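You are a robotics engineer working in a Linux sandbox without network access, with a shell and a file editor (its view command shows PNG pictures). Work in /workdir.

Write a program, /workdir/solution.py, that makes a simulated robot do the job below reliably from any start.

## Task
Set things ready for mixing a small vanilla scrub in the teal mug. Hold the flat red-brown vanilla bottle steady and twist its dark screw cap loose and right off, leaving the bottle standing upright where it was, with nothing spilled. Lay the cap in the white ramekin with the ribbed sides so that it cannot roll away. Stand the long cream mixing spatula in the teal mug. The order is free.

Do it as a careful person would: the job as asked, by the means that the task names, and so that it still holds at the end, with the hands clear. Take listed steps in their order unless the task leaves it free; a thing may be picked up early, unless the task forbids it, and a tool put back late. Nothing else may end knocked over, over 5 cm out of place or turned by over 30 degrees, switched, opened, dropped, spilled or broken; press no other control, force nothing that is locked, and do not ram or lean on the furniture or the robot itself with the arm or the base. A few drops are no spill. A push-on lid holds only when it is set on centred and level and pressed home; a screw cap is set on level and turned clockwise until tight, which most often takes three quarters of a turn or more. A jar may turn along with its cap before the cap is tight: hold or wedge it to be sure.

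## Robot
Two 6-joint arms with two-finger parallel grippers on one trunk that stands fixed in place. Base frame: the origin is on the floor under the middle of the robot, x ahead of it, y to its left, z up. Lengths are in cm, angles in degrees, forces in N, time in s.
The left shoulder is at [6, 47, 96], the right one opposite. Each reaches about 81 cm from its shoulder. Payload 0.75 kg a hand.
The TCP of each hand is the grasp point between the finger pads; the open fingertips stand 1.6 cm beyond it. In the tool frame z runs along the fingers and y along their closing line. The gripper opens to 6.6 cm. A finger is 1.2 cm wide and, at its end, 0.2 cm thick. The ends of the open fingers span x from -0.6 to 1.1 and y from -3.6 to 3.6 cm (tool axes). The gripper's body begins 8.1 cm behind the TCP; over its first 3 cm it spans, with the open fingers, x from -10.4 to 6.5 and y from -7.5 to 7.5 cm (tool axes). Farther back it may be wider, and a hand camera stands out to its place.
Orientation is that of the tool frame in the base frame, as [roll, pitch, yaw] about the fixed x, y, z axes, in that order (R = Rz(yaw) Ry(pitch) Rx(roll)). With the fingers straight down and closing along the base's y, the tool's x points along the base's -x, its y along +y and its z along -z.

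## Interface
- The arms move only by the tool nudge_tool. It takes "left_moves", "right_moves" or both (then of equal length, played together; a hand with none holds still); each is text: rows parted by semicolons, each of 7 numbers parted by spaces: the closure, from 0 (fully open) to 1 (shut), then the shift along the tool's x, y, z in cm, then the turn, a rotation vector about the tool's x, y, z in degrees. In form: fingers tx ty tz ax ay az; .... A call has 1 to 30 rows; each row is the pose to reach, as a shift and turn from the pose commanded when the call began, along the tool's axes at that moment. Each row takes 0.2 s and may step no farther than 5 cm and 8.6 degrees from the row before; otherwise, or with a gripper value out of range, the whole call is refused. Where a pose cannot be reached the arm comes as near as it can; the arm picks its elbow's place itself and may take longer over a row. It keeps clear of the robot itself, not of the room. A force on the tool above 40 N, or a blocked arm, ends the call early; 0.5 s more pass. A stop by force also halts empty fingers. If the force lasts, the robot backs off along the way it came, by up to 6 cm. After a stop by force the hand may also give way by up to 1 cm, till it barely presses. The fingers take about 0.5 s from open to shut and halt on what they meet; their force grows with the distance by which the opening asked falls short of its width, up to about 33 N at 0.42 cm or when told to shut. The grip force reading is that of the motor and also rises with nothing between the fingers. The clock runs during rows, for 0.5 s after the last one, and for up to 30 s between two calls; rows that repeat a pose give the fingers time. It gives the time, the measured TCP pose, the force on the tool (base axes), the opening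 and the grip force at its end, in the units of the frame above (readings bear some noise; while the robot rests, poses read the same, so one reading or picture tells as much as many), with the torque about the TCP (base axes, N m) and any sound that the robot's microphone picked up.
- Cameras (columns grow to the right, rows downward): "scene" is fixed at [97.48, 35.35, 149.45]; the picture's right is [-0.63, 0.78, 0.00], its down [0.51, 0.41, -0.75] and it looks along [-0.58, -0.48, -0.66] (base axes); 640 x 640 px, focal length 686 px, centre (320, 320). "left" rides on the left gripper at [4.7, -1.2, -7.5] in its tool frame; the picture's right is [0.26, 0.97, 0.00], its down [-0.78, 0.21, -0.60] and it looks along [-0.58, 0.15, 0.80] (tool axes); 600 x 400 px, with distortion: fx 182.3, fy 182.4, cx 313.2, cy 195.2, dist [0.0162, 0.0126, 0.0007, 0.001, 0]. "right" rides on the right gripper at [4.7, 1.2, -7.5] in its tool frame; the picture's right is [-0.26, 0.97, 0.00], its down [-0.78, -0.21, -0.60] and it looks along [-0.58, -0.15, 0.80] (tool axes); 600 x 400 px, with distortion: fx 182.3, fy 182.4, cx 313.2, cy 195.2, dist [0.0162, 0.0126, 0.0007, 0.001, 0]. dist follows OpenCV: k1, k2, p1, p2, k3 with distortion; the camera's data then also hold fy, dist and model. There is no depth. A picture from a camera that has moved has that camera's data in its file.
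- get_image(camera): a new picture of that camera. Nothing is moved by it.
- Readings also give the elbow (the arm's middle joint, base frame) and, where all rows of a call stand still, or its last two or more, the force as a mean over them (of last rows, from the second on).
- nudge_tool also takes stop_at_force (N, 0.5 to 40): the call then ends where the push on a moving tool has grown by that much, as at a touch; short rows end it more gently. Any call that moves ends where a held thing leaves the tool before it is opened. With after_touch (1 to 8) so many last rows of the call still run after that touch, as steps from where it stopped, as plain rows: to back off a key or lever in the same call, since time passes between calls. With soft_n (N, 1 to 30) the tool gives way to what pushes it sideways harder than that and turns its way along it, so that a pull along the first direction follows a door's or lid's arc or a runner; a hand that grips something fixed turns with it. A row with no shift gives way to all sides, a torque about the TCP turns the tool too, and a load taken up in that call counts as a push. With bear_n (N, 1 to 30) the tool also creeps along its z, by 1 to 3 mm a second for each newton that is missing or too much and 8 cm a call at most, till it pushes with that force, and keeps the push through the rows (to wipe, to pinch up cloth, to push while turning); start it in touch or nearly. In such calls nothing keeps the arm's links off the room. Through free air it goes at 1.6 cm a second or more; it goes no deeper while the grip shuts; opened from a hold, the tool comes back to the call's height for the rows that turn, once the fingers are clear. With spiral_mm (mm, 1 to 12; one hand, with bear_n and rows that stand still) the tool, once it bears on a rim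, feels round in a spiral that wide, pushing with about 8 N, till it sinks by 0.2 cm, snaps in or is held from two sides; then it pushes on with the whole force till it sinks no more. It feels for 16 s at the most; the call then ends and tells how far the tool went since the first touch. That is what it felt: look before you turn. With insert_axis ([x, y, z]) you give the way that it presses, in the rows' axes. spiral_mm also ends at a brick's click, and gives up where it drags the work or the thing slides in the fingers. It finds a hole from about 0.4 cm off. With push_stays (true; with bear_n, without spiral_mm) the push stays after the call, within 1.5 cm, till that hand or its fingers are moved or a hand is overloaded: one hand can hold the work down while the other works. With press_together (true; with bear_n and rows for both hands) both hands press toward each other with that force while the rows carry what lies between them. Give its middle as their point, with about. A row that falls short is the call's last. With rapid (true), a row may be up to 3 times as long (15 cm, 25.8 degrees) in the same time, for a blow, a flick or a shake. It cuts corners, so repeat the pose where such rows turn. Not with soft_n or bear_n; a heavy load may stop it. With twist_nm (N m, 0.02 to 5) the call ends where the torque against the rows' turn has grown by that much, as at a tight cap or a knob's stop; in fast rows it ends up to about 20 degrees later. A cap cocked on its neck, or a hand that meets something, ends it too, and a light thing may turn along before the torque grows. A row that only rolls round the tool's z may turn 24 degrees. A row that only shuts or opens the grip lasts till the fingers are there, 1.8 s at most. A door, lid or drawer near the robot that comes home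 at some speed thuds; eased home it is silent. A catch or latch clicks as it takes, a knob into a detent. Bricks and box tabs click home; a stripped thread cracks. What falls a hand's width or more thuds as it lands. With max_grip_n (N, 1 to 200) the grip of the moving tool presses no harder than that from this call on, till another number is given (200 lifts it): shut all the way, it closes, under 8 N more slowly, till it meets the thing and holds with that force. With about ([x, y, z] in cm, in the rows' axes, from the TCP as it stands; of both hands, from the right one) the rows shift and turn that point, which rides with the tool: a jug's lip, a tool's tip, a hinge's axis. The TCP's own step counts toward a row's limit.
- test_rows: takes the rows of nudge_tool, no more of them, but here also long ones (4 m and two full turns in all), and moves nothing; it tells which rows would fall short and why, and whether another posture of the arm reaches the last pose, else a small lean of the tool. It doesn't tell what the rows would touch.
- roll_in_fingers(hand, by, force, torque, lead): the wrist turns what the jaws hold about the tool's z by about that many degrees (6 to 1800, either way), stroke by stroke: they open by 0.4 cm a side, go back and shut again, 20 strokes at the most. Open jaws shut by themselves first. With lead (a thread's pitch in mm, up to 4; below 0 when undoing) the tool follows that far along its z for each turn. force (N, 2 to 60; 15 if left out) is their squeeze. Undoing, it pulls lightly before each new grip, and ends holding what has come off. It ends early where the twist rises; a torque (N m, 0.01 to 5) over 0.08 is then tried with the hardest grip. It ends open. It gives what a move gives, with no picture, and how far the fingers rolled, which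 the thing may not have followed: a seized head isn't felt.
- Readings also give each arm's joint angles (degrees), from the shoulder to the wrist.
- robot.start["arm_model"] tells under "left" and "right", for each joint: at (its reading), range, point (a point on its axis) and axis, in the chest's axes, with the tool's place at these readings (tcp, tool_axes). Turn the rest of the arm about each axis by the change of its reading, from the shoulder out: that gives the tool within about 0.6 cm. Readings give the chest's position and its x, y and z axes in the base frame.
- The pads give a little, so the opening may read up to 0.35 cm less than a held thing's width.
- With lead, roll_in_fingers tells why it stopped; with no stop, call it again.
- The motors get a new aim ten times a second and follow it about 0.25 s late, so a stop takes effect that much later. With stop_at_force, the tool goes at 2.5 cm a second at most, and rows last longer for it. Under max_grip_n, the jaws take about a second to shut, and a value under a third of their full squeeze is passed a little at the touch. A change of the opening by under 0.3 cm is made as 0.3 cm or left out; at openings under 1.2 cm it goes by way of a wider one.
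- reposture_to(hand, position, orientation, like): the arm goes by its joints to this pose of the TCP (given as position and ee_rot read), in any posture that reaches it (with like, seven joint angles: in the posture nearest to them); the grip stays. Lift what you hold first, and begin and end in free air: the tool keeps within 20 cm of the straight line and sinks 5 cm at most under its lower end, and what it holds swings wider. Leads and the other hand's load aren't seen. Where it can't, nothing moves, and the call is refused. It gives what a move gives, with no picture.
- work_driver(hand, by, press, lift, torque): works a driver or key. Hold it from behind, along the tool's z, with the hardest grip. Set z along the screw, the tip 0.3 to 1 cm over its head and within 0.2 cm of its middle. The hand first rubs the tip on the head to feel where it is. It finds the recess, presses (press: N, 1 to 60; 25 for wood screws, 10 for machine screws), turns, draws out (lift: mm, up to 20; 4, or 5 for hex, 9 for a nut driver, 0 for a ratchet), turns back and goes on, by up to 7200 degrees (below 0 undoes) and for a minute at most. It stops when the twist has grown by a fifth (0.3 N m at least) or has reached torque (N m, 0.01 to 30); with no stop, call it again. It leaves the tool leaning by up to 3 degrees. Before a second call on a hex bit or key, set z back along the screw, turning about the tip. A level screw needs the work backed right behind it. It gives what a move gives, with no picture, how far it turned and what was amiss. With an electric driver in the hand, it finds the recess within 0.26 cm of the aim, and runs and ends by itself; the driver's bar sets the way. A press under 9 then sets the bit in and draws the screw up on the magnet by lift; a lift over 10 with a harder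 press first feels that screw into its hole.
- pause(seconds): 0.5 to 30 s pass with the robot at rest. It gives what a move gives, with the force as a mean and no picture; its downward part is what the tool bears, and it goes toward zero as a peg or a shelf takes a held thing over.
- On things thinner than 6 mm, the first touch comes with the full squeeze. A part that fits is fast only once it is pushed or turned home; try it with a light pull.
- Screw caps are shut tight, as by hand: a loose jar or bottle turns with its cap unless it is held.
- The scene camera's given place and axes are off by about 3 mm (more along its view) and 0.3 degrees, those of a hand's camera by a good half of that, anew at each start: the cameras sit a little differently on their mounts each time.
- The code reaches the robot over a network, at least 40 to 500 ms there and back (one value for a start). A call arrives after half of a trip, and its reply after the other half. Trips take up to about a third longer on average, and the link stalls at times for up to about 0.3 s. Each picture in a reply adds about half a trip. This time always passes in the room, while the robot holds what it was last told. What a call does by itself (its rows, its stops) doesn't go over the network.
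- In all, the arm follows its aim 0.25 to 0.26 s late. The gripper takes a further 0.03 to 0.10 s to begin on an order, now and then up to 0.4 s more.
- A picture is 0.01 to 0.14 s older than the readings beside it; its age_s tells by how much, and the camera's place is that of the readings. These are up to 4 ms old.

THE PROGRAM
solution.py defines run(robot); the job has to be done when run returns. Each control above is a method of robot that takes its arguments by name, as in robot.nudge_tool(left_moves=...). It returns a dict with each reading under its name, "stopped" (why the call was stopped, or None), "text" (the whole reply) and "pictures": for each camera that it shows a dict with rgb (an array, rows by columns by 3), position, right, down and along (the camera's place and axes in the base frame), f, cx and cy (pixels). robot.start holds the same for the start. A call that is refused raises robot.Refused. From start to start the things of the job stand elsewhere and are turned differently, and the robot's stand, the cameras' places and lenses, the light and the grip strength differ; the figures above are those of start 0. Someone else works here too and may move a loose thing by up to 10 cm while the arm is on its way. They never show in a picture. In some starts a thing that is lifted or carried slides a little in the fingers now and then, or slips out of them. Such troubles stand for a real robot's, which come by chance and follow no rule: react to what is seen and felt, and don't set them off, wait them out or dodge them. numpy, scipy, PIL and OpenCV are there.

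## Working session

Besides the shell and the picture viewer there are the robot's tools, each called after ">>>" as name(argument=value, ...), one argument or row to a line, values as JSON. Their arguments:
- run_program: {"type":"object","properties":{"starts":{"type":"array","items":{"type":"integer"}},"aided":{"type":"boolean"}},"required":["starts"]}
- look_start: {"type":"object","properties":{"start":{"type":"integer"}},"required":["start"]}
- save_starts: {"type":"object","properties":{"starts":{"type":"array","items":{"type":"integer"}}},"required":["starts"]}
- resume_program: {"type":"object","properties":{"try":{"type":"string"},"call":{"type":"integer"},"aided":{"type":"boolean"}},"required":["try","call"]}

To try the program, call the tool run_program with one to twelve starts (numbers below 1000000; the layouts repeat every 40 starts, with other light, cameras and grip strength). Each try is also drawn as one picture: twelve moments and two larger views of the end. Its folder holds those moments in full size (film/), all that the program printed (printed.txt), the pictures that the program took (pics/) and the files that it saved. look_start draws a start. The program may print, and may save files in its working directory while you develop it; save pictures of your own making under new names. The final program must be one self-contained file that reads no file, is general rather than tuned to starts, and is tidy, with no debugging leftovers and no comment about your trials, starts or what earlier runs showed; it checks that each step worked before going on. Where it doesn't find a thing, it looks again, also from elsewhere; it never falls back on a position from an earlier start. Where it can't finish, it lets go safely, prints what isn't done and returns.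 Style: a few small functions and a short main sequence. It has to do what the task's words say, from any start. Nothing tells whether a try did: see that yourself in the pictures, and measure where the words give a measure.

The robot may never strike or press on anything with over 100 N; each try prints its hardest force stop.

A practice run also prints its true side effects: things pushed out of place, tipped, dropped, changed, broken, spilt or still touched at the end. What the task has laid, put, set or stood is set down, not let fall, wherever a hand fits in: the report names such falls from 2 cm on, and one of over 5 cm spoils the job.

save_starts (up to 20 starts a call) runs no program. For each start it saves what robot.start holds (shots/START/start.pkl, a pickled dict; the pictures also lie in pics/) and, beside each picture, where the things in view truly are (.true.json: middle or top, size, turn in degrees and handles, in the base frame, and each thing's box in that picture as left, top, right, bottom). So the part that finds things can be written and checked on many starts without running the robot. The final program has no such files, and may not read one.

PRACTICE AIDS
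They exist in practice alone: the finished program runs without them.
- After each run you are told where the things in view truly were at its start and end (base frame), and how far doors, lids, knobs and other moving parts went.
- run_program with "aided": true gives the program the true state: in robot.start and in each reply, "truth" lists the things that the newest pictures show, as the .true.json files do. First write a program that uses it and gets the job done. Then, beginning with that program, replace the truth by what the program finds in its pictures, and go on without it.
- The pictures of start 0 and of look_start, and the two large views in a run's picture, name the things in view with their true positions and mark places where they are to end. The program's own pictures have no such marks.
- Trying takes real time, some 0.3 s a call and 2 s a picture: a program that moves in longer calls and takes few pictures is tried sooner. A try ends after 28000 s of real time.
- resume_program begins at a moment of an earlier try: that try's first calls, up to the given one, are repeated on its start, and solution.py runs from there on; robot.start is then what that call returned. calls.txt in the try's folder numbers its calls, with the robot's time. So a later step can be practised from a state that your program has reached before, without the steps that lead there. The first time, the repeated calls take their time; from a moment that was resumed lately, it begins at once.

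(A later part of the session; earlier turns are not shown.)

```bash
cd /workdir && cat src/b_vision.py
```

```text
# ---------------------------------------------------------------- shapes and pictures

def drum(radius, *heights, long=0.0, wide=0.0):
    """Corner points of a cylinder, or of a box with rounded upright edges."""
    a = np.radians(np.arange(7.5, 360, 15))
    rim = np.c_[radius * np.cos(a) + long * np.sign(np.cos(a)), radius * np.sin(a) + wide * np.sign(np.sin(a))]
    return np.concatenate([np.c_[rim, np.full(len(a), z)] for z in heights])


def plate(outline, thickness):
    """Corner points of a flat part, from (x, half width) pairs."""
    return np.array([(x, s * w, z) for x, w in outline for s in (-1, 1) for z in (0, thickness)])


CAP_SEAT, BARE_NECK = 9.0, 1.9


@dataclass(frozen=True)
class Shape:
    """A bulk to keep clear of, and convex parts with mouths that a colour cue sets off in pictures.

    The bulk is a rounded box: half length and half width of its core, radius, height, and if it is hollow.
    Where the shape truly is, edges back about the usual share of its outline.
    """
    bulk: tuple
    cue: str = ""
    parts: tuple = ()
    mouths: tuple = ()
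    usual: float = .9


BODY = np.r_[drum(.8, .05, 6.8, long=1.5, wide=.4), drum(.95, 7.9)]
SPATULA = (plate([(-8.68, .5), (-8.45, .71), (2.9, .43)], .35),
           plate([(2.9, .5), (4.6, 1.03), (8.3, 1.03), (8.73, .7)], .2))
SHAPES = {
    "capped": Shape((1.2, 0, 1.25, 10.5, False), "dark", (BODY, drum(.95, 7.9, 9), drum(1.17, 9.05, 10.42))),
    "bottle": Shape((1.2, 0, 1.25, 10.2, False), "dark", (BODY, drum(.95, 7.9, 10.2)), (), .8),
    "cap": Shape((0, 0, 1.2, 1.5, False), "dark", (drum(1.17, .05, 1.42),)),
    "mug": Shape((0, 0, 3.9, 9.5, True), "teal", (np.r_[drum(3.83, .55, 9.6), drum(3.45, .05)],),
                 (drum(3.75, 9.5),), .55),
    "handle": Shape((1.4, 0, .7, 8.7, False), "teal", (plate([(-1.8, .5), (1.9, .5)], 8.6),)),
    "ramekin": Shape((0, 0, 4.45, 4.6, True), "light", (), (drum(4.07, 4.5),)),
    "spatula": Shape((7.8, 0, 1, .5, False), "cream", SPATULA),
    "any lean": Shape((0, 0, 7.3, 6, False)),
    "end": Shape((), "cream", (plate([(-8.68, .5), (-8.45, .71), (-4, .6)], .35),)),
    "jar": Shape((0, 0, 3.7, 5.9, False), "either", (drum(3.1, .1, 4.5),), (drum(3.65, 5.8),)),
    "vial": Shape((0, 0, 1.6, 8.3, False), "dark", (drum(1.5, .1, 5.2), drum(1.05, 6.5, 8.25))),
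    "table": Shape((200, 200, 0, 40, False)),
    "stand": Shape((30, 60, 0, 7.3, False)),
}
FINGER = np.array([(x, y, z) for x, z, *sides in [
    (-.6, 1.7, 0, .3), (.7, 1.7, 0, .3), (2.8, -4.2, .3, 2.3), (2.4, -5.2, .3, 4), (2.5, -8, .4, 4.2),
    (-2.7, -8, .5, 4.2), (-2.7, -4, .4, 2.3)] for y in sides])


def colour_cues(rgb, white):
    """Pictures in which a step of 1 is a clear edge of the thing that the cue stands for."""
    r, g, b = np.moveaxis(cv2.GaussianBlur(rgb, (0, 0), .7) / white, 2, 0)
    light = (r + g + b) / 3
    return {"dark": -np.minimum(g, .9) / .12,
            "teal": np.maximum(g - r, .01) / .04,
            "light": np.log(np.maximum(light, .3)) / .05,
            "either": np.log(np.maximum(g, .1)) / .02,
            "cream": np.clip((g - b - 1.5 * np.maximum(r - g, 0)) / light.clip(.6), 0, .2) / .025}


class View:
    """A picture, the pose of its camera and the pixels that the robot hides."""

    def __init__(self, name, picture):
        self.name = name
        axes = np.array([picture[k] for k in ("right", "down", "along")]).T
        self.camera = Pose(np.array(picture["position"], float), Rotation.from_matrix(axes).as_matrix())
        self.focal = np.array([picture["f"], picture.get("fy", picture["f"])])
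        self.centre = np.array([picture["cx"], picture["cy"]]) - .5
        self.lens = picture.get("dist", np.zeros(5))
        self.rgb = np.asarray(picture["rgb"], np.float32)
        self.hidden = np.zeros(self.rgb.shape[:2], np.uint8)
        self.white = self.table_colour()
        self.cues = colour_cues(self.rgb, self.white)
        self.edge_cache = {}

    def project(self, points, camera=None):
        camera = camera or self.camera
        local = (points - camera.p) @ camera.R
        x, y = np.moveaxis(np.clip(local[..., :2] / np.maximum(local[..., 2:], .05), -2.2, 2.2), -1, 0)
        k1, k2, p1, p2, _ = self.lens
        rr = x * x + y * y
        gain = 1 + k1 * rr + k2 * rr * rr
        bent = [x * gain + 2 * p1 * x * y + p2 * (rr + 2 * x * x), y * gain + p1 * (rr + 2 * y * y) + 2 * p2 * x * y]
        return np.stack(bent, -1) * self.focal + self.centre

    def pick(self, image, pixels, outside=0):
        """Values of an image at the nearest pixels."""
        u, v = np.moveaxis(np.rint(pixels).astype(int), -1, 0)
        height, width = image.shape[:2]
        inside = (u >= 0) & (u < width) & (v >= 0) & (v < height)
        return np.where(inside, image[v.clip(0, height - 1), u.clip(0, width - 1)], outside)

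    def table_colour(self):
        x, y = np.mgrid[25:80:1., -45:45:1.]
        pixels = self.project(np.stack([x, y, np.full_like(x, TABLE)], -1).reshape(-1, 3))
        colours = np.stack([self.pick(self.rgb[..., k], pixels, -1) for k in range(3)], -1)
        colours = colours[colours[:, 0] >= 0]
        if len(colours) < 50:
            colours = self.rgb[::8, ::8].reshape(-1, 3)
        return np.median(colours[colours.sum(1) >= np.percentile(colours.sum(1), 70)], 0).clip(40)

    def in_front(self, points):
        local = (points - self.camera.p) @ self.camera.R
        return 2.2 * local[:, 2] > np.hypot(local[:, 0], local[:, 1])

    def shadow(self, *bodies):
        """The pixels that convex bodies cover. They are given by their corners and may reach behind the camera."""
        mask = np.zeros_like(self.hidden)
        for corners in bodies:
            front = self.in_front(corners)
            if not front.all():
                steps, inner = np.linspace(0, 1, 12)[:, None, None, None], corners[front, None]
                corners = (inner + steps * (corners[~front] - inner)).reshape(-1, 3)
                corners = corners[self.in_front(corners)]
            if len(corners):
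                cv2.fillConvexPoly(mask, cv2.convexHull(np.rint(self.project(corners)).astype(np.int32)), 1)
        return mask

    def hide_balls(self, balls):
        depth = (balls[:, :3] - self.camera.p) @ self.camera.R[:, 2]
        for centre, size, z in zip(self.project(balls[:, :3]), balls[:, 3] + .6, depth):
            if z > size:
                cv2.circle(self.hidden, tuple(map(int, centre)), int(self.focal[0] * size / z), 1, -1)

    def without(self, things):
        """The same view with some things hidden."""
        view, shapes = copy.copy(self), [SHAPES[thing.shape] for thing in things]
        corners = [np.concatenate([*shape.parts, *shape.mouths]) for shape in shapes]
        bodies = [thing.pose.place(np.r_[points, points * [1, 1, 0]]) for thing, points in zip(things, corners)]
        view.hidden, view.edge_cache = cv2.dilate(self.shadow(*bodies), np.ones((9, 9))) | self.hidden, {}
        return view

    def hide_fingers(self, tool, opening):
        self.hidden |= self.shadow(*(tool.place((FINGER + [0, opening / 2, 0]) * [1, s, 1]) for s in (-1, 1)))

    def edges(self, cue, reach):
        """For eight outward directions: how clear an edge of a cue lies within reach of each pixel."""
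        if (cue, reach) not in self.edge_cache:
            gx, gy = (cv2.Sobel(self.cues[cue], cv2.CV_32F, *d, scale=1 / 8) for d in ((1, 0), (0, 1)))
            disc = cv2.getStructuringElement(cv2.MORPH_ELLIPSE, (2 * reach + 1,) * 2)
            maps = []
            for a in np.radians(np.arange(0, 360, 45)):
                along, across = -gx * np.cos(a) - gy * np.sin(a), gx * np.sin(a) - gy * np.cos(a)
                along = abs(along) if cue == "either" else along
                clear = np.clip(along - .7 * abs(across), 0, 1) * (self.hidden == 0)
                maps.append(cv2.blur(cv2.dilate(clear.astype(np.float32), disc), (reach, reach)))
            self.edge_cache[cue, reach] = maps
        return self.edge_cache[cue, reach]


@dataclass(eq=False)
class Thing:
    shape: str
    pose: Pose


def outline(view, thing, count=70):
    """Points along a thing's outline in a view (in the thing's frame) and their outward normals."""
    shape, loops = SHAPES[thing.shape], []
    for corners in (*shape.parts, *shape.mouths):
        pixels = view.project(thing.pose.place(corners)).astype(np.float32)
        ring = cv2.convexHull(pixels, returnPoints=False)[:, 0]
        loops.append((corners[np.r_[ring, ring[0]]], pixels[np.r_[ring, ring[0]]]))
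    spacing = np.clip(sum(cv2.arcLength(pixels, False) for _, pixels in loops) / count, .1, 12)
    points, normals = [], []
    for n, (corners, pixels) in enumerate(loops):
        steps = np.diff(pixels, axis=0)
        run = np.r_[0, np.cumsum(np.linalg.norm(steps, axis=1) + 1e-6)]
        at = np.arange(spacing / 2, run[-1], spacing)
        side = np.searchsorted(run, at) - 1
        spots = np.stack([np.interp(at, run, corners[:, k]) for k in range(3)], 1)
        outward = steps[side][:, ::-1] * [1, -1] / np.diff(run)[side, None]
        if n < len(shape.parts):
            free = [all(cv2.pointPolygonTest(other, tuple(beyond), False) < 0 for _, other in loops)
                    for beyond in view.project(thing.pose.place(spots)) + 1.5 * outward]
            spots, outward = spots[free], outward[free]
        points.append(spots)
        normals.append(outward if n < len(shape.parts) else -outward)
    return np.concatenate(points), np.concatenate(normals)


def edge_score(view, thing, pixels, normals, reach):
    """How well edges back an outline, for each of many placings of it in the picture."""
    maps = view.edges(SHAPES[thing.shape].cue, reach)
    bins = np.rint(bearing(normals.T) / 45).astype(int) % 8
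    return sum(view.pick(maps[b], pixels[..., bins == b, :]).sum(-1) for b in range(8)) / max(len(bins), 1)


def edge_offsets(view, thing, pixels, normals, reach):
    """Distance along each normal to the best edge, and how clear that edge is (0 to 1)."""
    steps = np.arange(-reach - 2, reach + 3)
    line = (pixels[:, None] + steps[:, None] * normals[:, None]).astype(np.float32)
    values = cv2.remap(view.cues[SHAPES[thing.shape].cue], line, None, cv2.INTER_LINEAR, None, cv2.BORDER_REPLICATE)
    fall = (values[:, :-2] - values[:, 2:]) / 2
    peak = (fall[:, 1:-1] >= fall[:, :-2]) & (fall[:, 1:-1] >= fall[:, 2:])
    merit = peak * fall[:, 1:-1].clip(0, 1.5) * np.exp(-.5 * (steps[2:-2] / reach) ** 2)
    best, rows = merit.argmax(1), np.arange(len(pixels))
    before, top, after = (fall[rows, best + k] for k in range(3))
    offset = best - reach + np.clip(.5 * (after - before) / (2 * top - before - after + 1e-6), -.5, .5)
    return offset, np.clip(1.5 * top - .25, 0, 1) * (merit.max(1) > 0)


def outline_in_sight(view, thing):
    """The points, normals and pixels of the part of an outline that the robot does not hide."""
    points, normals = outline(view, thing)
    pixels = view.project(thing.pose.place(points))
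    seen = (view.pick(view.hidden, pixels + 3 * normals, 1) + view.pick(view.hidden, pixels - 2 * normals, 1)) == 0
    return points[seen], normals[seen], pixels[seen]


def backing(view, thing):
    """The share of a thing's outline that is in sight, and how well edges back that (about 1 if it is there)."""
    points, normals, pixels = outline_in_sight(view, thing)
    if len(points) < 5:
        return 0.0, 0.0
    offset, clear = edge_offsets(view, thing, pixels, normals, 3)
    backed = np.mean(clear * np.exp(-.5 * (offset / 1.3) ** 2))
    return len(points) / len(outline(view, thing)[0]), backed / SHAPES[thing.shape].usual


def in_sight(view, thing):
    return len(outline_in_sight(view, thing)[0]) > 12


def missing(view, thing):
    """Tell if enough of a thing's outline is in sight, and yet most of that has no edge near it."""
    points, normals, pixels = outline_in_sight(view, thing)
    reach = int(np.clip(.3 * view.focal[0] / np.linalg.norm(thing.pose.p - view.camera.p), 3, 7))
    note('missing?', view.name, thing.shape, len(points), '%.2f' % edge_score(view, thing, pixels, normals, reach))
    return in_sight(view, thing) and edge_score(view, thing, pixels, normals, reach) < .53 * SHAPES[thing.shape].usual


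def align(view, things, slacks, tool=None, sway=np.zeros((6, 0)), guess=(), reaches=(8, 6, 4, 3, 2, 2)):
    """Shift things, and the tool that bears the camera, till outlines and edges agree.

    A slack is how far a thing may be off (x, y, z, and the turns about them); the columns of sway
    are the ways in which the tool may be off. Gives how much of each way it is, and the doubt left.
    """
    start = [tool or view.camera] + [thing.pose for thing in things]
    mount, ways = start[0].inverse() @ view.camera, sway.shape[1]
    spread = block_diag(sway, *map(np.diag, slacks))
    state = np.r_[guess, np.zeros(spread.shape[1] - len(guess))]
    for reach in (*reaches, None):
        poses = [pose.moved(x[:3], x[3:]) for pose, x in zip(start, (spread @ state).reshape(-1, 6))]
        view.camera = poses[0] @ mount
        for thing, pose in zip(things, poses[1:]):
            thing.pose = pose
        if reach is None:
            return state[:ways], np.linalg.inv(firmness)[:ways, :ways]
        firmness, pull = np.eye(len(state)), -state
        for n, thing in enumerate(things, 1):
            points, normals, pixels = outline_in_sight(view, thing)
            if not len(points):
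                continue
            offset, clear = edge_offsets(view, thing, pixels, normals, reach)
            rates = np.zeros((len(points), len(spread)))
            for k, step in enumerate(np.eye(6) * .01):
                moved = view.project(thing.pose.moved(step[:3], step[3:]).place(points))
                rates[:, 6 * n + k] = ((moved - pixels) * normals).sum(1) * 100
                if ways:
                    moved = view.project(thing.pose.place(points), poses[0].moved(step[:3], step[3:]) @ mount)
                    rates[:, k] = ((moved - pixels) * normals).sum(1) * 100
            rates = rates @ spread
            weight = clear / (1 + (2.5 * offset / reach) ** 2) / 1.5 ** 2
            firmness += rates.T @ (weight[:, None] * rates)
            pull = pull + rates.T @ (weight * offset)
        state = state + np.linalg.solve(firmness, pull)


def register(view, things, tool, sway):
    """A first guess for align: of many ways in which the tool may be off, the one that edges back best."""
    guesses = np.random.default_rng(0).normal(size=(4000, sway.shape[1])) * np.linspace(0, 2, 4000)[:, None] ** .3
    offsets = guesses @ sway.T
    turns, scores = Rotation.from_rotvec(offsets[:, 3:], degrees=True).as_matrix(), -.012 * (guesses ** 2).sum(1)
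    for thing in things:
        points, normals = outline(view, thing, 30)
        as_seen = (thing.pose.place(points) - tool.p - offsets[:, None, :3]) @ turns + tool.p
        scores += edge_score(view, thing, view.project(as_seen), normals, 5)
    return guesses[scores.argmax()]


WORK_AREA = list(itertools.product(range(28, 80, 15), range(-45, 46, 15)))
STANDING = np.array([2, 2, 0, 0, 0, 20])
YAWS = {"capped": range(0, 180, 30), "bottle": range(0, 180, 30), "spatula": range(0, 360, 6)}


def search(view, shape, tries=6):
    """The likeliest poses of a shape that stands on the table."""
    block = np.mgrid[-7:8:1., -7:8:1., 0:1].reshape(3, -1).T
    guesses = []
    for (x, y), yaw in itertools.product(WORK_AREA, YAWS.get(shape, [0])):
        thing = Thing(shape, on_table(x, y, yaw))
        reach = int(np.clip(.6 * view.focal[0] / np.linalg.norm(thing.pose.p - view.camera.p), 3, 8)) // 2 * 2 + 1
        points, normals = outline(view, thing, 40)
        scores = edge_score(view, thing, view.project(thing.pose.place(points) + block[:, None]), normals, reach)
        guesses.append((scores.max(), Thing(shape, thing.pose.moved(block[scores.argmax()]))))
    found = []
    for _, thing in sorted(guesses, key=lambda guess: -guess[0]):
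        alike = sum(np.linalg.norm(thing.pose.p - other.pose.p) < 3 for other in found)
        if len(found) < tries and alike < (3 if shape in YAWS else 1):
            align(view, [thing], [STANDING])
            found.append(thing)
    return found


def support(views, thing):
    """How well all views together back a thing: about 1 if it is there and in sight."""
    seen, backed = np.array([backing(view, thing) for view in views]).T
    return seen @ backed / max(seen.sum(), .6)


def locate(views, shape, others):
    """The thing of a shape that the views back best, clear of some others, and how well they back it."""
    views = [view.without(others) for view in views]
    found = [thing for view in views for thing in search(view, shape)
             if not others or gaps(others, bulk_balls(shape, thing.pose)[:, :3], True).min() > 0]
    return max([(thing, support(views, thing)) for thing in found], key=lambda pair: pair[1], default=(None, 0))
```

```bash
cd /workdir && cat src/c_arm.py src/d_map.py
```

```text
# ---------------------------------------------------------------- the arms

WIDEST = 6.6
MOST_PUSH = 2.5
FIRST_DOUBT = np.array([1, 1, 1, 2.5, 2.5, 2.5, .5, .5, .3, .5, .5, .5])
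FRESH_DOUBT = np.array([.03, .03, .03, .1, .1, .1, .12, .12, .12, .35, .35, .35])


def lags(q):
    """How far weight and friction keep each joint off its command while its angle rises, and while it falls."""
    burden = math.sin(math.radians(q[1] + ELBOW_BEND))
    return np.array([[-.1, .5, 0, -.1, -.15, -.2], [.1, 1.55 + 1.5 * burden, .55, .1, .2, .2]])


class Arm:
    """One arm: its readings, its last command and how far it truly is from its readings.

    That error is six joint offsets and a shift and turn of the tool.
    """

    def __init__(self, robot, side):
        self.robot, self.side = robot, side
        self.error, self.doubt = np.zeros(12), np.diag(FIRST_DOUBT ** 2)
        self.closure, self.load, self.grasp, self.partner = 0.0, None, None, None
        self.read(robot.start)
        self.command = self.q - lags(self.q).mean(0)
        self.mount = forward(side, self.q)[0].inverse() @ View(side, robot.start["pictures"][side]).camera

    def read(self, reply):
        self.q = np.delete(reply[self.side + "_joint angles"], 2)
        self.opening = reply[self.side + "_grip_width"]
        if self.load:
            self.load.pose = self.tool() @ self.grasp.pose.inverse()

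    def heed(self, command, reply):
        self.read(reply)
        self.partner.read(reply)
        self.command = self.q - lags(self.q).mean(0) if reply["stopped"] else command
        if reply["stopped"]:
            raise Stopped(f"the {self.side} arm was stopped: {reply['stopped']}")

    def steadies(self):
        """Tell if the hand is shut on something that stands on the table."""
        return self.closure == 1 and not self.load

    def tool(self, q=None):
        """The tool's true pose, as far as it is known."""
        pose = forward(self.side, (self.q if q is None else q) + self.error[:6])[0]
        return pose.moved(self.error[6:9], self.error[9:])

    def balls(self, path=None, opening=None):
        """The arm as balls, in its posture or in each of a path's."""
        path = np.atleast_2d(self.q if path is None else path)
        return np.concatenate([arm_balls(self.side, self.tool(q), forward(self.side, q)[1], opening or self.opening)
                               for q in path])

    def postures(self, pose, like=None):
        """Readings at which the tool is truly at a pose, the nearest first."""
        found = [q - self.error[:6] for q in postures(self.side, pose.moved(-self.error[6:9], -self.error[9:]))]
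        like = self.q if like is None else like
        return sorted(filter(in_range, found), key=lambda q: abs(q - like).sum())

    def trace(self, poses, q):
        """Postures that pass smoothly through poses, starting next to q; None if there are none."""
        path = []
        for pose in poses:
            near = self.postures(pose, q)
            if not near or abs(near[0] - q).max() > 35:
                return None
            q = near[0]
            path.append(q)
        return path

    def calibrate(self, view, things, slacks):
        """Learn the arm's error from where its camera sees things."""
        tool = self.tool()
        rates = [tool.offset_to(self.tool(self.q + step)) * 100 for step in np.eye(6) * .01]
        root = np.linalg.cholesky(self.doubt + np.diag(FRESH_DOUBT ** 2))
        sway = np.c_[np.transpose(rates), np.eye(6)] @ root
        change, doubt = align(view, things, slacks, tool, sway, register(view, things, tool, sway))
        self.error, self.doubt = self.error + root @ change, root @ doubt @ root.T

    def send(self, commands):
        origin = forward(self.side, self.command)[0].inverse()
        steps = [origin @ forward(self.side, q)[0] for q in commands]
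        rows = [(self.closure, *step.p, *turn_of(step.R)) for step in steps]
        text = ";".join(" ".join(f"{value:.3f}" for value in row) for row in rows)
        return self.robot.nudge_tool(**{self.side + "_moves": text})

    def follow(self, path, push=MOST_PUSH):
        """Pass through postures, about one a row, with commands that lead by the joints' lag and keep some push."""
        lag = np.clip(self.q - self.command, *(lags(self.q) + [[-push], [push]]))
        commands = [self.command]
        for last, q in zip([self.q] + path, path):
            rising, falling = lags(q)
            lag = np.clip(lag - 8 * (q - last), np.minimum(lag, rising), np.maximum(lag, falling))
            span = forward(self.side, commands[-1])[0].span_to(forward(self.side, q - lag)[0])
            commands.extend(np.linspace(commands[-1], q - lag, int(span / 3.2) + 2)[1:])
        for first in range(1, len(commands), 29):
            rows = commands[first:first + 29]
            self.heed(rows[-1], self.send(rows + rows[-1:]))

    def relax(self):
        self.follow([self.q], push=0)

    def line_to(self, goal, pace):
        """Postures on a straight line of the tool, about pace cm apart; None if they are out of reach."""
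        count = int(self.tool().span_to(goal) / pace) + 1
        return self.trace(self.tool().toward(goal, np.arange(1, count + 1) / count), self.q)

    def glide(self, goal, pace=1.5):
        path = self.line_to(goal, pace)
        if path is None:
            raise Trouble(f"the {self.side} arm cannot reach where it should go")
        self.follow(path)

    def settle(self, goal, pace=1.5, within=.15):
        """Glide to a pose in free air and take up what the joints fall short."""
        for slack in within + np.array([0, 0, 0, 0, .2, .4, .6]):
            offset = self.tool().offset_to(goal)
            if np.linalg.norm(offset[:3]) < slack and np.linalg.norm(offset[3:]) < 6 * slack:
                return
            if slack > within: note('unsettled', self.side, offset, self.q - self.command)
            self.glide(goal, pace)
        raise Trouble(f"something is in the way of the {self.side} hand")

    def swing(self, way):
        """Pass through postures on straight lines of the joints, then pin the robot's command to the last one."""
        lines = [np.linspace(a, b, int(abs(b - a).max() / 6) + 2)[1:] for a, b in zip([self.q] + way, way)]
        self.follow(list(np.concatenate(lines)))
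        pose = forward(self.side, self.command)[0]
        with contextlib.suppress(self.robot.Refused):
            self.heed(self.command, self.robot.reposture_to(
                hand=self.side, position=pose.p.tolist(), like=np.insert(self.command, 2, 0).tolist(),
                orientation=Rotation.from_matrix(pose.R).as_euler("xyz", degrees=True).tolist()))
        note('swing', self.side, self.q - way[-1])

    def grip(self, opening):
        """Open or shut the fingers; a stop by force halts them, so they get a second go."""
        self.closure = float(np.clip(1 - opening / WIDEST, 0, 1))
        try:
            self.heed(self.command, self.send([self.command]))
        except Stopped:
            self.heed(self.command, self.send([self.command]))
# ---------------------------------------------------------------- the table and what else stands on it

GRID = np.moveaxis(np.mgrid[20:80:1., -55:50:1., TABLE:TABLE + 1][..., 0], 0, -1)


def gaps(things, points, filled=False, leeway=0):
    """Distance from each of some points to the nearest bulk of some things, plus each thing's leeway."""
    long, wide, radius, height, hollow = np.array([SHAPES[thing.shape].bulk for thing in things]).T[..., None]
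    places, axes = np.array([thing.pose.p for thing in things]), np.array([thing.pose.R for thing in things])
    x, y, z = np.moveaxis((np.reshape(points, (-1, 3)) - places[:, None]) @ axes, -1, 0)
    across = np.hypot(np.maximum(abs(x) - long, 0), np.maximum(abs(y) - wide, 0)) - radius
    across = across if filled else np.where(hollow, abs(across + .2) - .2, across)
    above = abs(z - height / 2) - height / 2
    distance = np.hypot(np.maximum(across, 0), np.maximum(above, 0)) + np.minimum(np.maximum(across, above), 0)
    return (distance + np.reshape(leeway, (-1, 1))).min(0).reshape(np.shape(points)[:-1])


def bulk_balls(shape, pose):
    """A thing's bulk as balls."""
    long, _, radius, height, _ = SHAPES[shape].bulk
    rise = max(height / 2 - radius, 0)
    xs, zs = (np.linspace(-half, half, int(half + 1.5)) for half in (long, rise))
    centres = pose.place([(x, 0, z + height / 2) for x in xs for z in zs])
    return np.c_[centres, np.full(len(centres), radius)]


def table_votes(views, things):
    """For each cell of the grid, how many cameras see it on the smooth, pale surface round the things."""
    near = GRID[gaps(things, GRID) < 6]
    bare = {}
    for view in views:
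        colour = cv2.GaussianBlur(view.rgb, (0, 0), 1.2) / view.white
        light = colour.mean(2).clip(.05)
        plain = (light > .45) & (np.ptp(colour, axis=2) < .12 * light) & (np.hypot(*np.gradient(np.log(light))) < .015)
        patches, _ = ndimage.label(ndimage.binary_opening(plain & (view.hidden == 0), iterations=3))
        sizes = np.bincount(view.pick(patches, view.project(near)))[1:]
        table = np.isin(patches, 1 + np.flatnonzero(sizes > .08 * len(near)))
        bare[view.name] = bare.get(view.name, False) | (view.pick(table, view.project(GRID)) > 0)
    return sum(bare.values())


def depth_inside(cells):
    """For each cell of the grid, how far it lies inside the convex hull of some cells."""
    hull = np.zeros(cells.shape, np.uint8)
    cv2.fillConvexPoly(hull, cv2.convexHull(np.argwhere(cells)[:, ::-1]), 1)
    return ndimage.distance_transform_edt(hull)


def likeness(views, shape, cells):
    """For some cells of the grid, how well all views back a round shape that stands there."""
    backed, seen = np.zeros((2, *cells.shape))
    for view, (i, j) in itertools.product(views, np.unique(np.argwhere(cells) // 5 * 5, axis=0)):
        block = np.s_[i:i + 5, j:j + 5]
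        thing = Thing(shape, on_table(*GRID[i + 2, j + 2, :2]))
        if view.pick(view.rgb[..., 0], view.project(thing.pose.p + 3 * UP), -1) >= 0:
            points, normals = outline(view, thing, 40)
            pixels = view.project(points + GRID[block][..., None, :])
            backed[block] += edge_score(view, thing, pixels, normals, 3)
            seen[block] += (view.pick(view.hidden, pixels, 1) == 0).mean(-1)
    return cells * backed / (seen + .5)


def find_clutter(views, things, cells):
    """The small bottles and jars that stand about."""
    found = []
    for shape, least in (("vial", .45), ("jar", .72)):
        scores = likeness([view.without(things + found) for view in views], shape, cells)
        for i, j in sorted(np.argwhere(scores > least), key=lambda cell: -scores[tuple(cell)]):
            if gaps(things + found, GRID[i, j], True) > SHAPES[shape].bulk[2]:
                block = np.s_[max(i - 1, 0):i + 2, max(j - 1, 0):j + 2]
                found.append(Thing(shape, on_table(*np.average(GRID[block], (0, 1), np.exp(12 * scores[block]))[:2])))
    return found


def handle_of(mug, views):
    """The mug's handle: on the side where the views show teal beside the mug."""
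    bow = np.array([(5.5, 0, 2.6), (6.9, 0, 4), (7.2, 0, 5.5), (6.9, 0, 7), (5.5, 0, 8)])
    yaws = np.arange(0, 360, 5)
    bows, scores = mug.pose.p + np.array([bow @ rz(yaw).T for yaw in yaws]), 0
    for view in views:
        teal = (view.cues["teal"].clip(0, 1.5) - .6) * (view.without([mug]).hidden == 0)
        scores = scores + view.pick(teal, view.project(bows)).sum(1)
    turn = rz(yaws[scores.argmax()])
    return Thing("handle", Pose(mug.pose.p + 5.7 * turn[:, 0], turn))


# ---------------------------------------------------------------- things in the fingers and in their vessels

def cream_cover(view, parts, poses):
    """For each pose of some parts: how many pixels of their shadow are cream, less those that clearly are not."""
    cream = cv2.dilate((view.cues["cream"] / 2 - .6).clip(0, 1), np.ones((4, 4)))
    smooth = cv2.GaussianBlur(view.rgb, (0, 0), 1)
    unclear = ((smooth / view.white).max(2) < .3) | (smooth.min(2) > 245)
    worth = (cream - (1 - cream) * np.where(unclear, .1, .7)).astype(np.float32)
    return np.array([worth[view.shadow(*map(pose.place, parts)) > 0].sum() for pose in poses])


def hanging(views, spatula, tool):
    """The new pose of the held spatula, if it has clearly swung about the fingertips or slid through them."""
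    pinch = spatula.pose.inverse().place(tool.back(-1.4).p)[0] * np.eye(3)[0]
    changes = np.array([(0, 0), *itertools.product(range(-90, 91, 6), (-3, -1.5, 0, 1.5, 3, 4.5))])
    poses = [spatula.pose @ Pose(pinch + ry(swing) @ ([slide, 0, 0] - pinch), ry(swing)) for swing, slide in changes]
    tips = np.array([pose.place([8.7, 0, 0]) for pose in poses])
    covers = [cream_cover(view, SPATULA, poses) for view in views]
    scores = sum(cover / (max(cover.max(), 0) + 1000) for cover in covers) - abs(changes) @ [.001, .03]
    best = np.where(tool.inverse().place(tips)[:, 2] > -8, scores, -9).argmax()
    note('hanging', changes[best], '%.2f' % (scores[best] - scores[0]), *[np.array([c[k] for c in covers]).round() for k in (0, best)])
    return poses[best] if scores[best] > scores[0] + .3 and np.linalg.norm(tips[best] - tips[0]) > 2 else None


def foot_height(view, bottle):
    """How far above its supposed place the dark bottle's foot is, seen from low down against the pale table."""
    points, heights = outline(view, bottle)[0], np.arange(-.8, 3, .05)
    line = bottle.pose.place(points[points[:, 2] < .1].mean(0) + heights[:, None] * UP)
    pale = -view.pick(view.cues["dark"], view.project(line))
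    return heights[np.argmax(pale < (pale[0] + pale.min()) / 2)]


def spatula_in(view, mug):
    """Tell if a view shows the spatula's handle standing out of the mug."""
    view, scores = view.without([mug]), [0]
    for heading, lean in itertools.product(range(0, 360, 8), (15, 22, 30, 38)):
        axes = rz(heading) @ ry(90 + lean)
        rim = mug.pose.p + rz(heading) @ [3.4, 0, 9.6]
        end = Thing("end", Pose(rim - (8.5 / axes[2, 0] + 8.7) * axes[:, 0], axes))
        points, normals = outline(view, end, 30)
        pixels = view.project(end.pose.place(points))
        if len(pixels) and np.ptp(pixels, axis=0).max() > 25:
            scores.append(edge_score(view, end, pixels, normals, 3))
    note('spatula_in', view.name, max(scores))
    return max(scores) > .58


def cap_in(view, ramekin):
    """Tell if a view shows a patch of the cap's size in the ramekin that is redder than the rest."""
    inside = view.shadow(ramekin.pose.place(drum(3.7, 4.4))) > view.hidden
    size = int(view.focal[0] / np.linalg.norm(ramekin.pose.p - view.camera.p)) + 1
    if inside.sum() < 8 * size ** 2:
        return False
    red, green, _ = np.moveaxis(np.log(cv2.GaussianBlur(view.rgb, (0, 0), 1.5) / view.white + .01), 2, 0)
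    redder = (red - green - np.median((red - green)[inside])) * inside
    patches = cv2.erode(redder, cv2.getStructuringElement(cv2.MORPH_ELLIPSE, (size, size)))
    note('cap_in', view.name, patches.max())
    return patches.max() > .04
```

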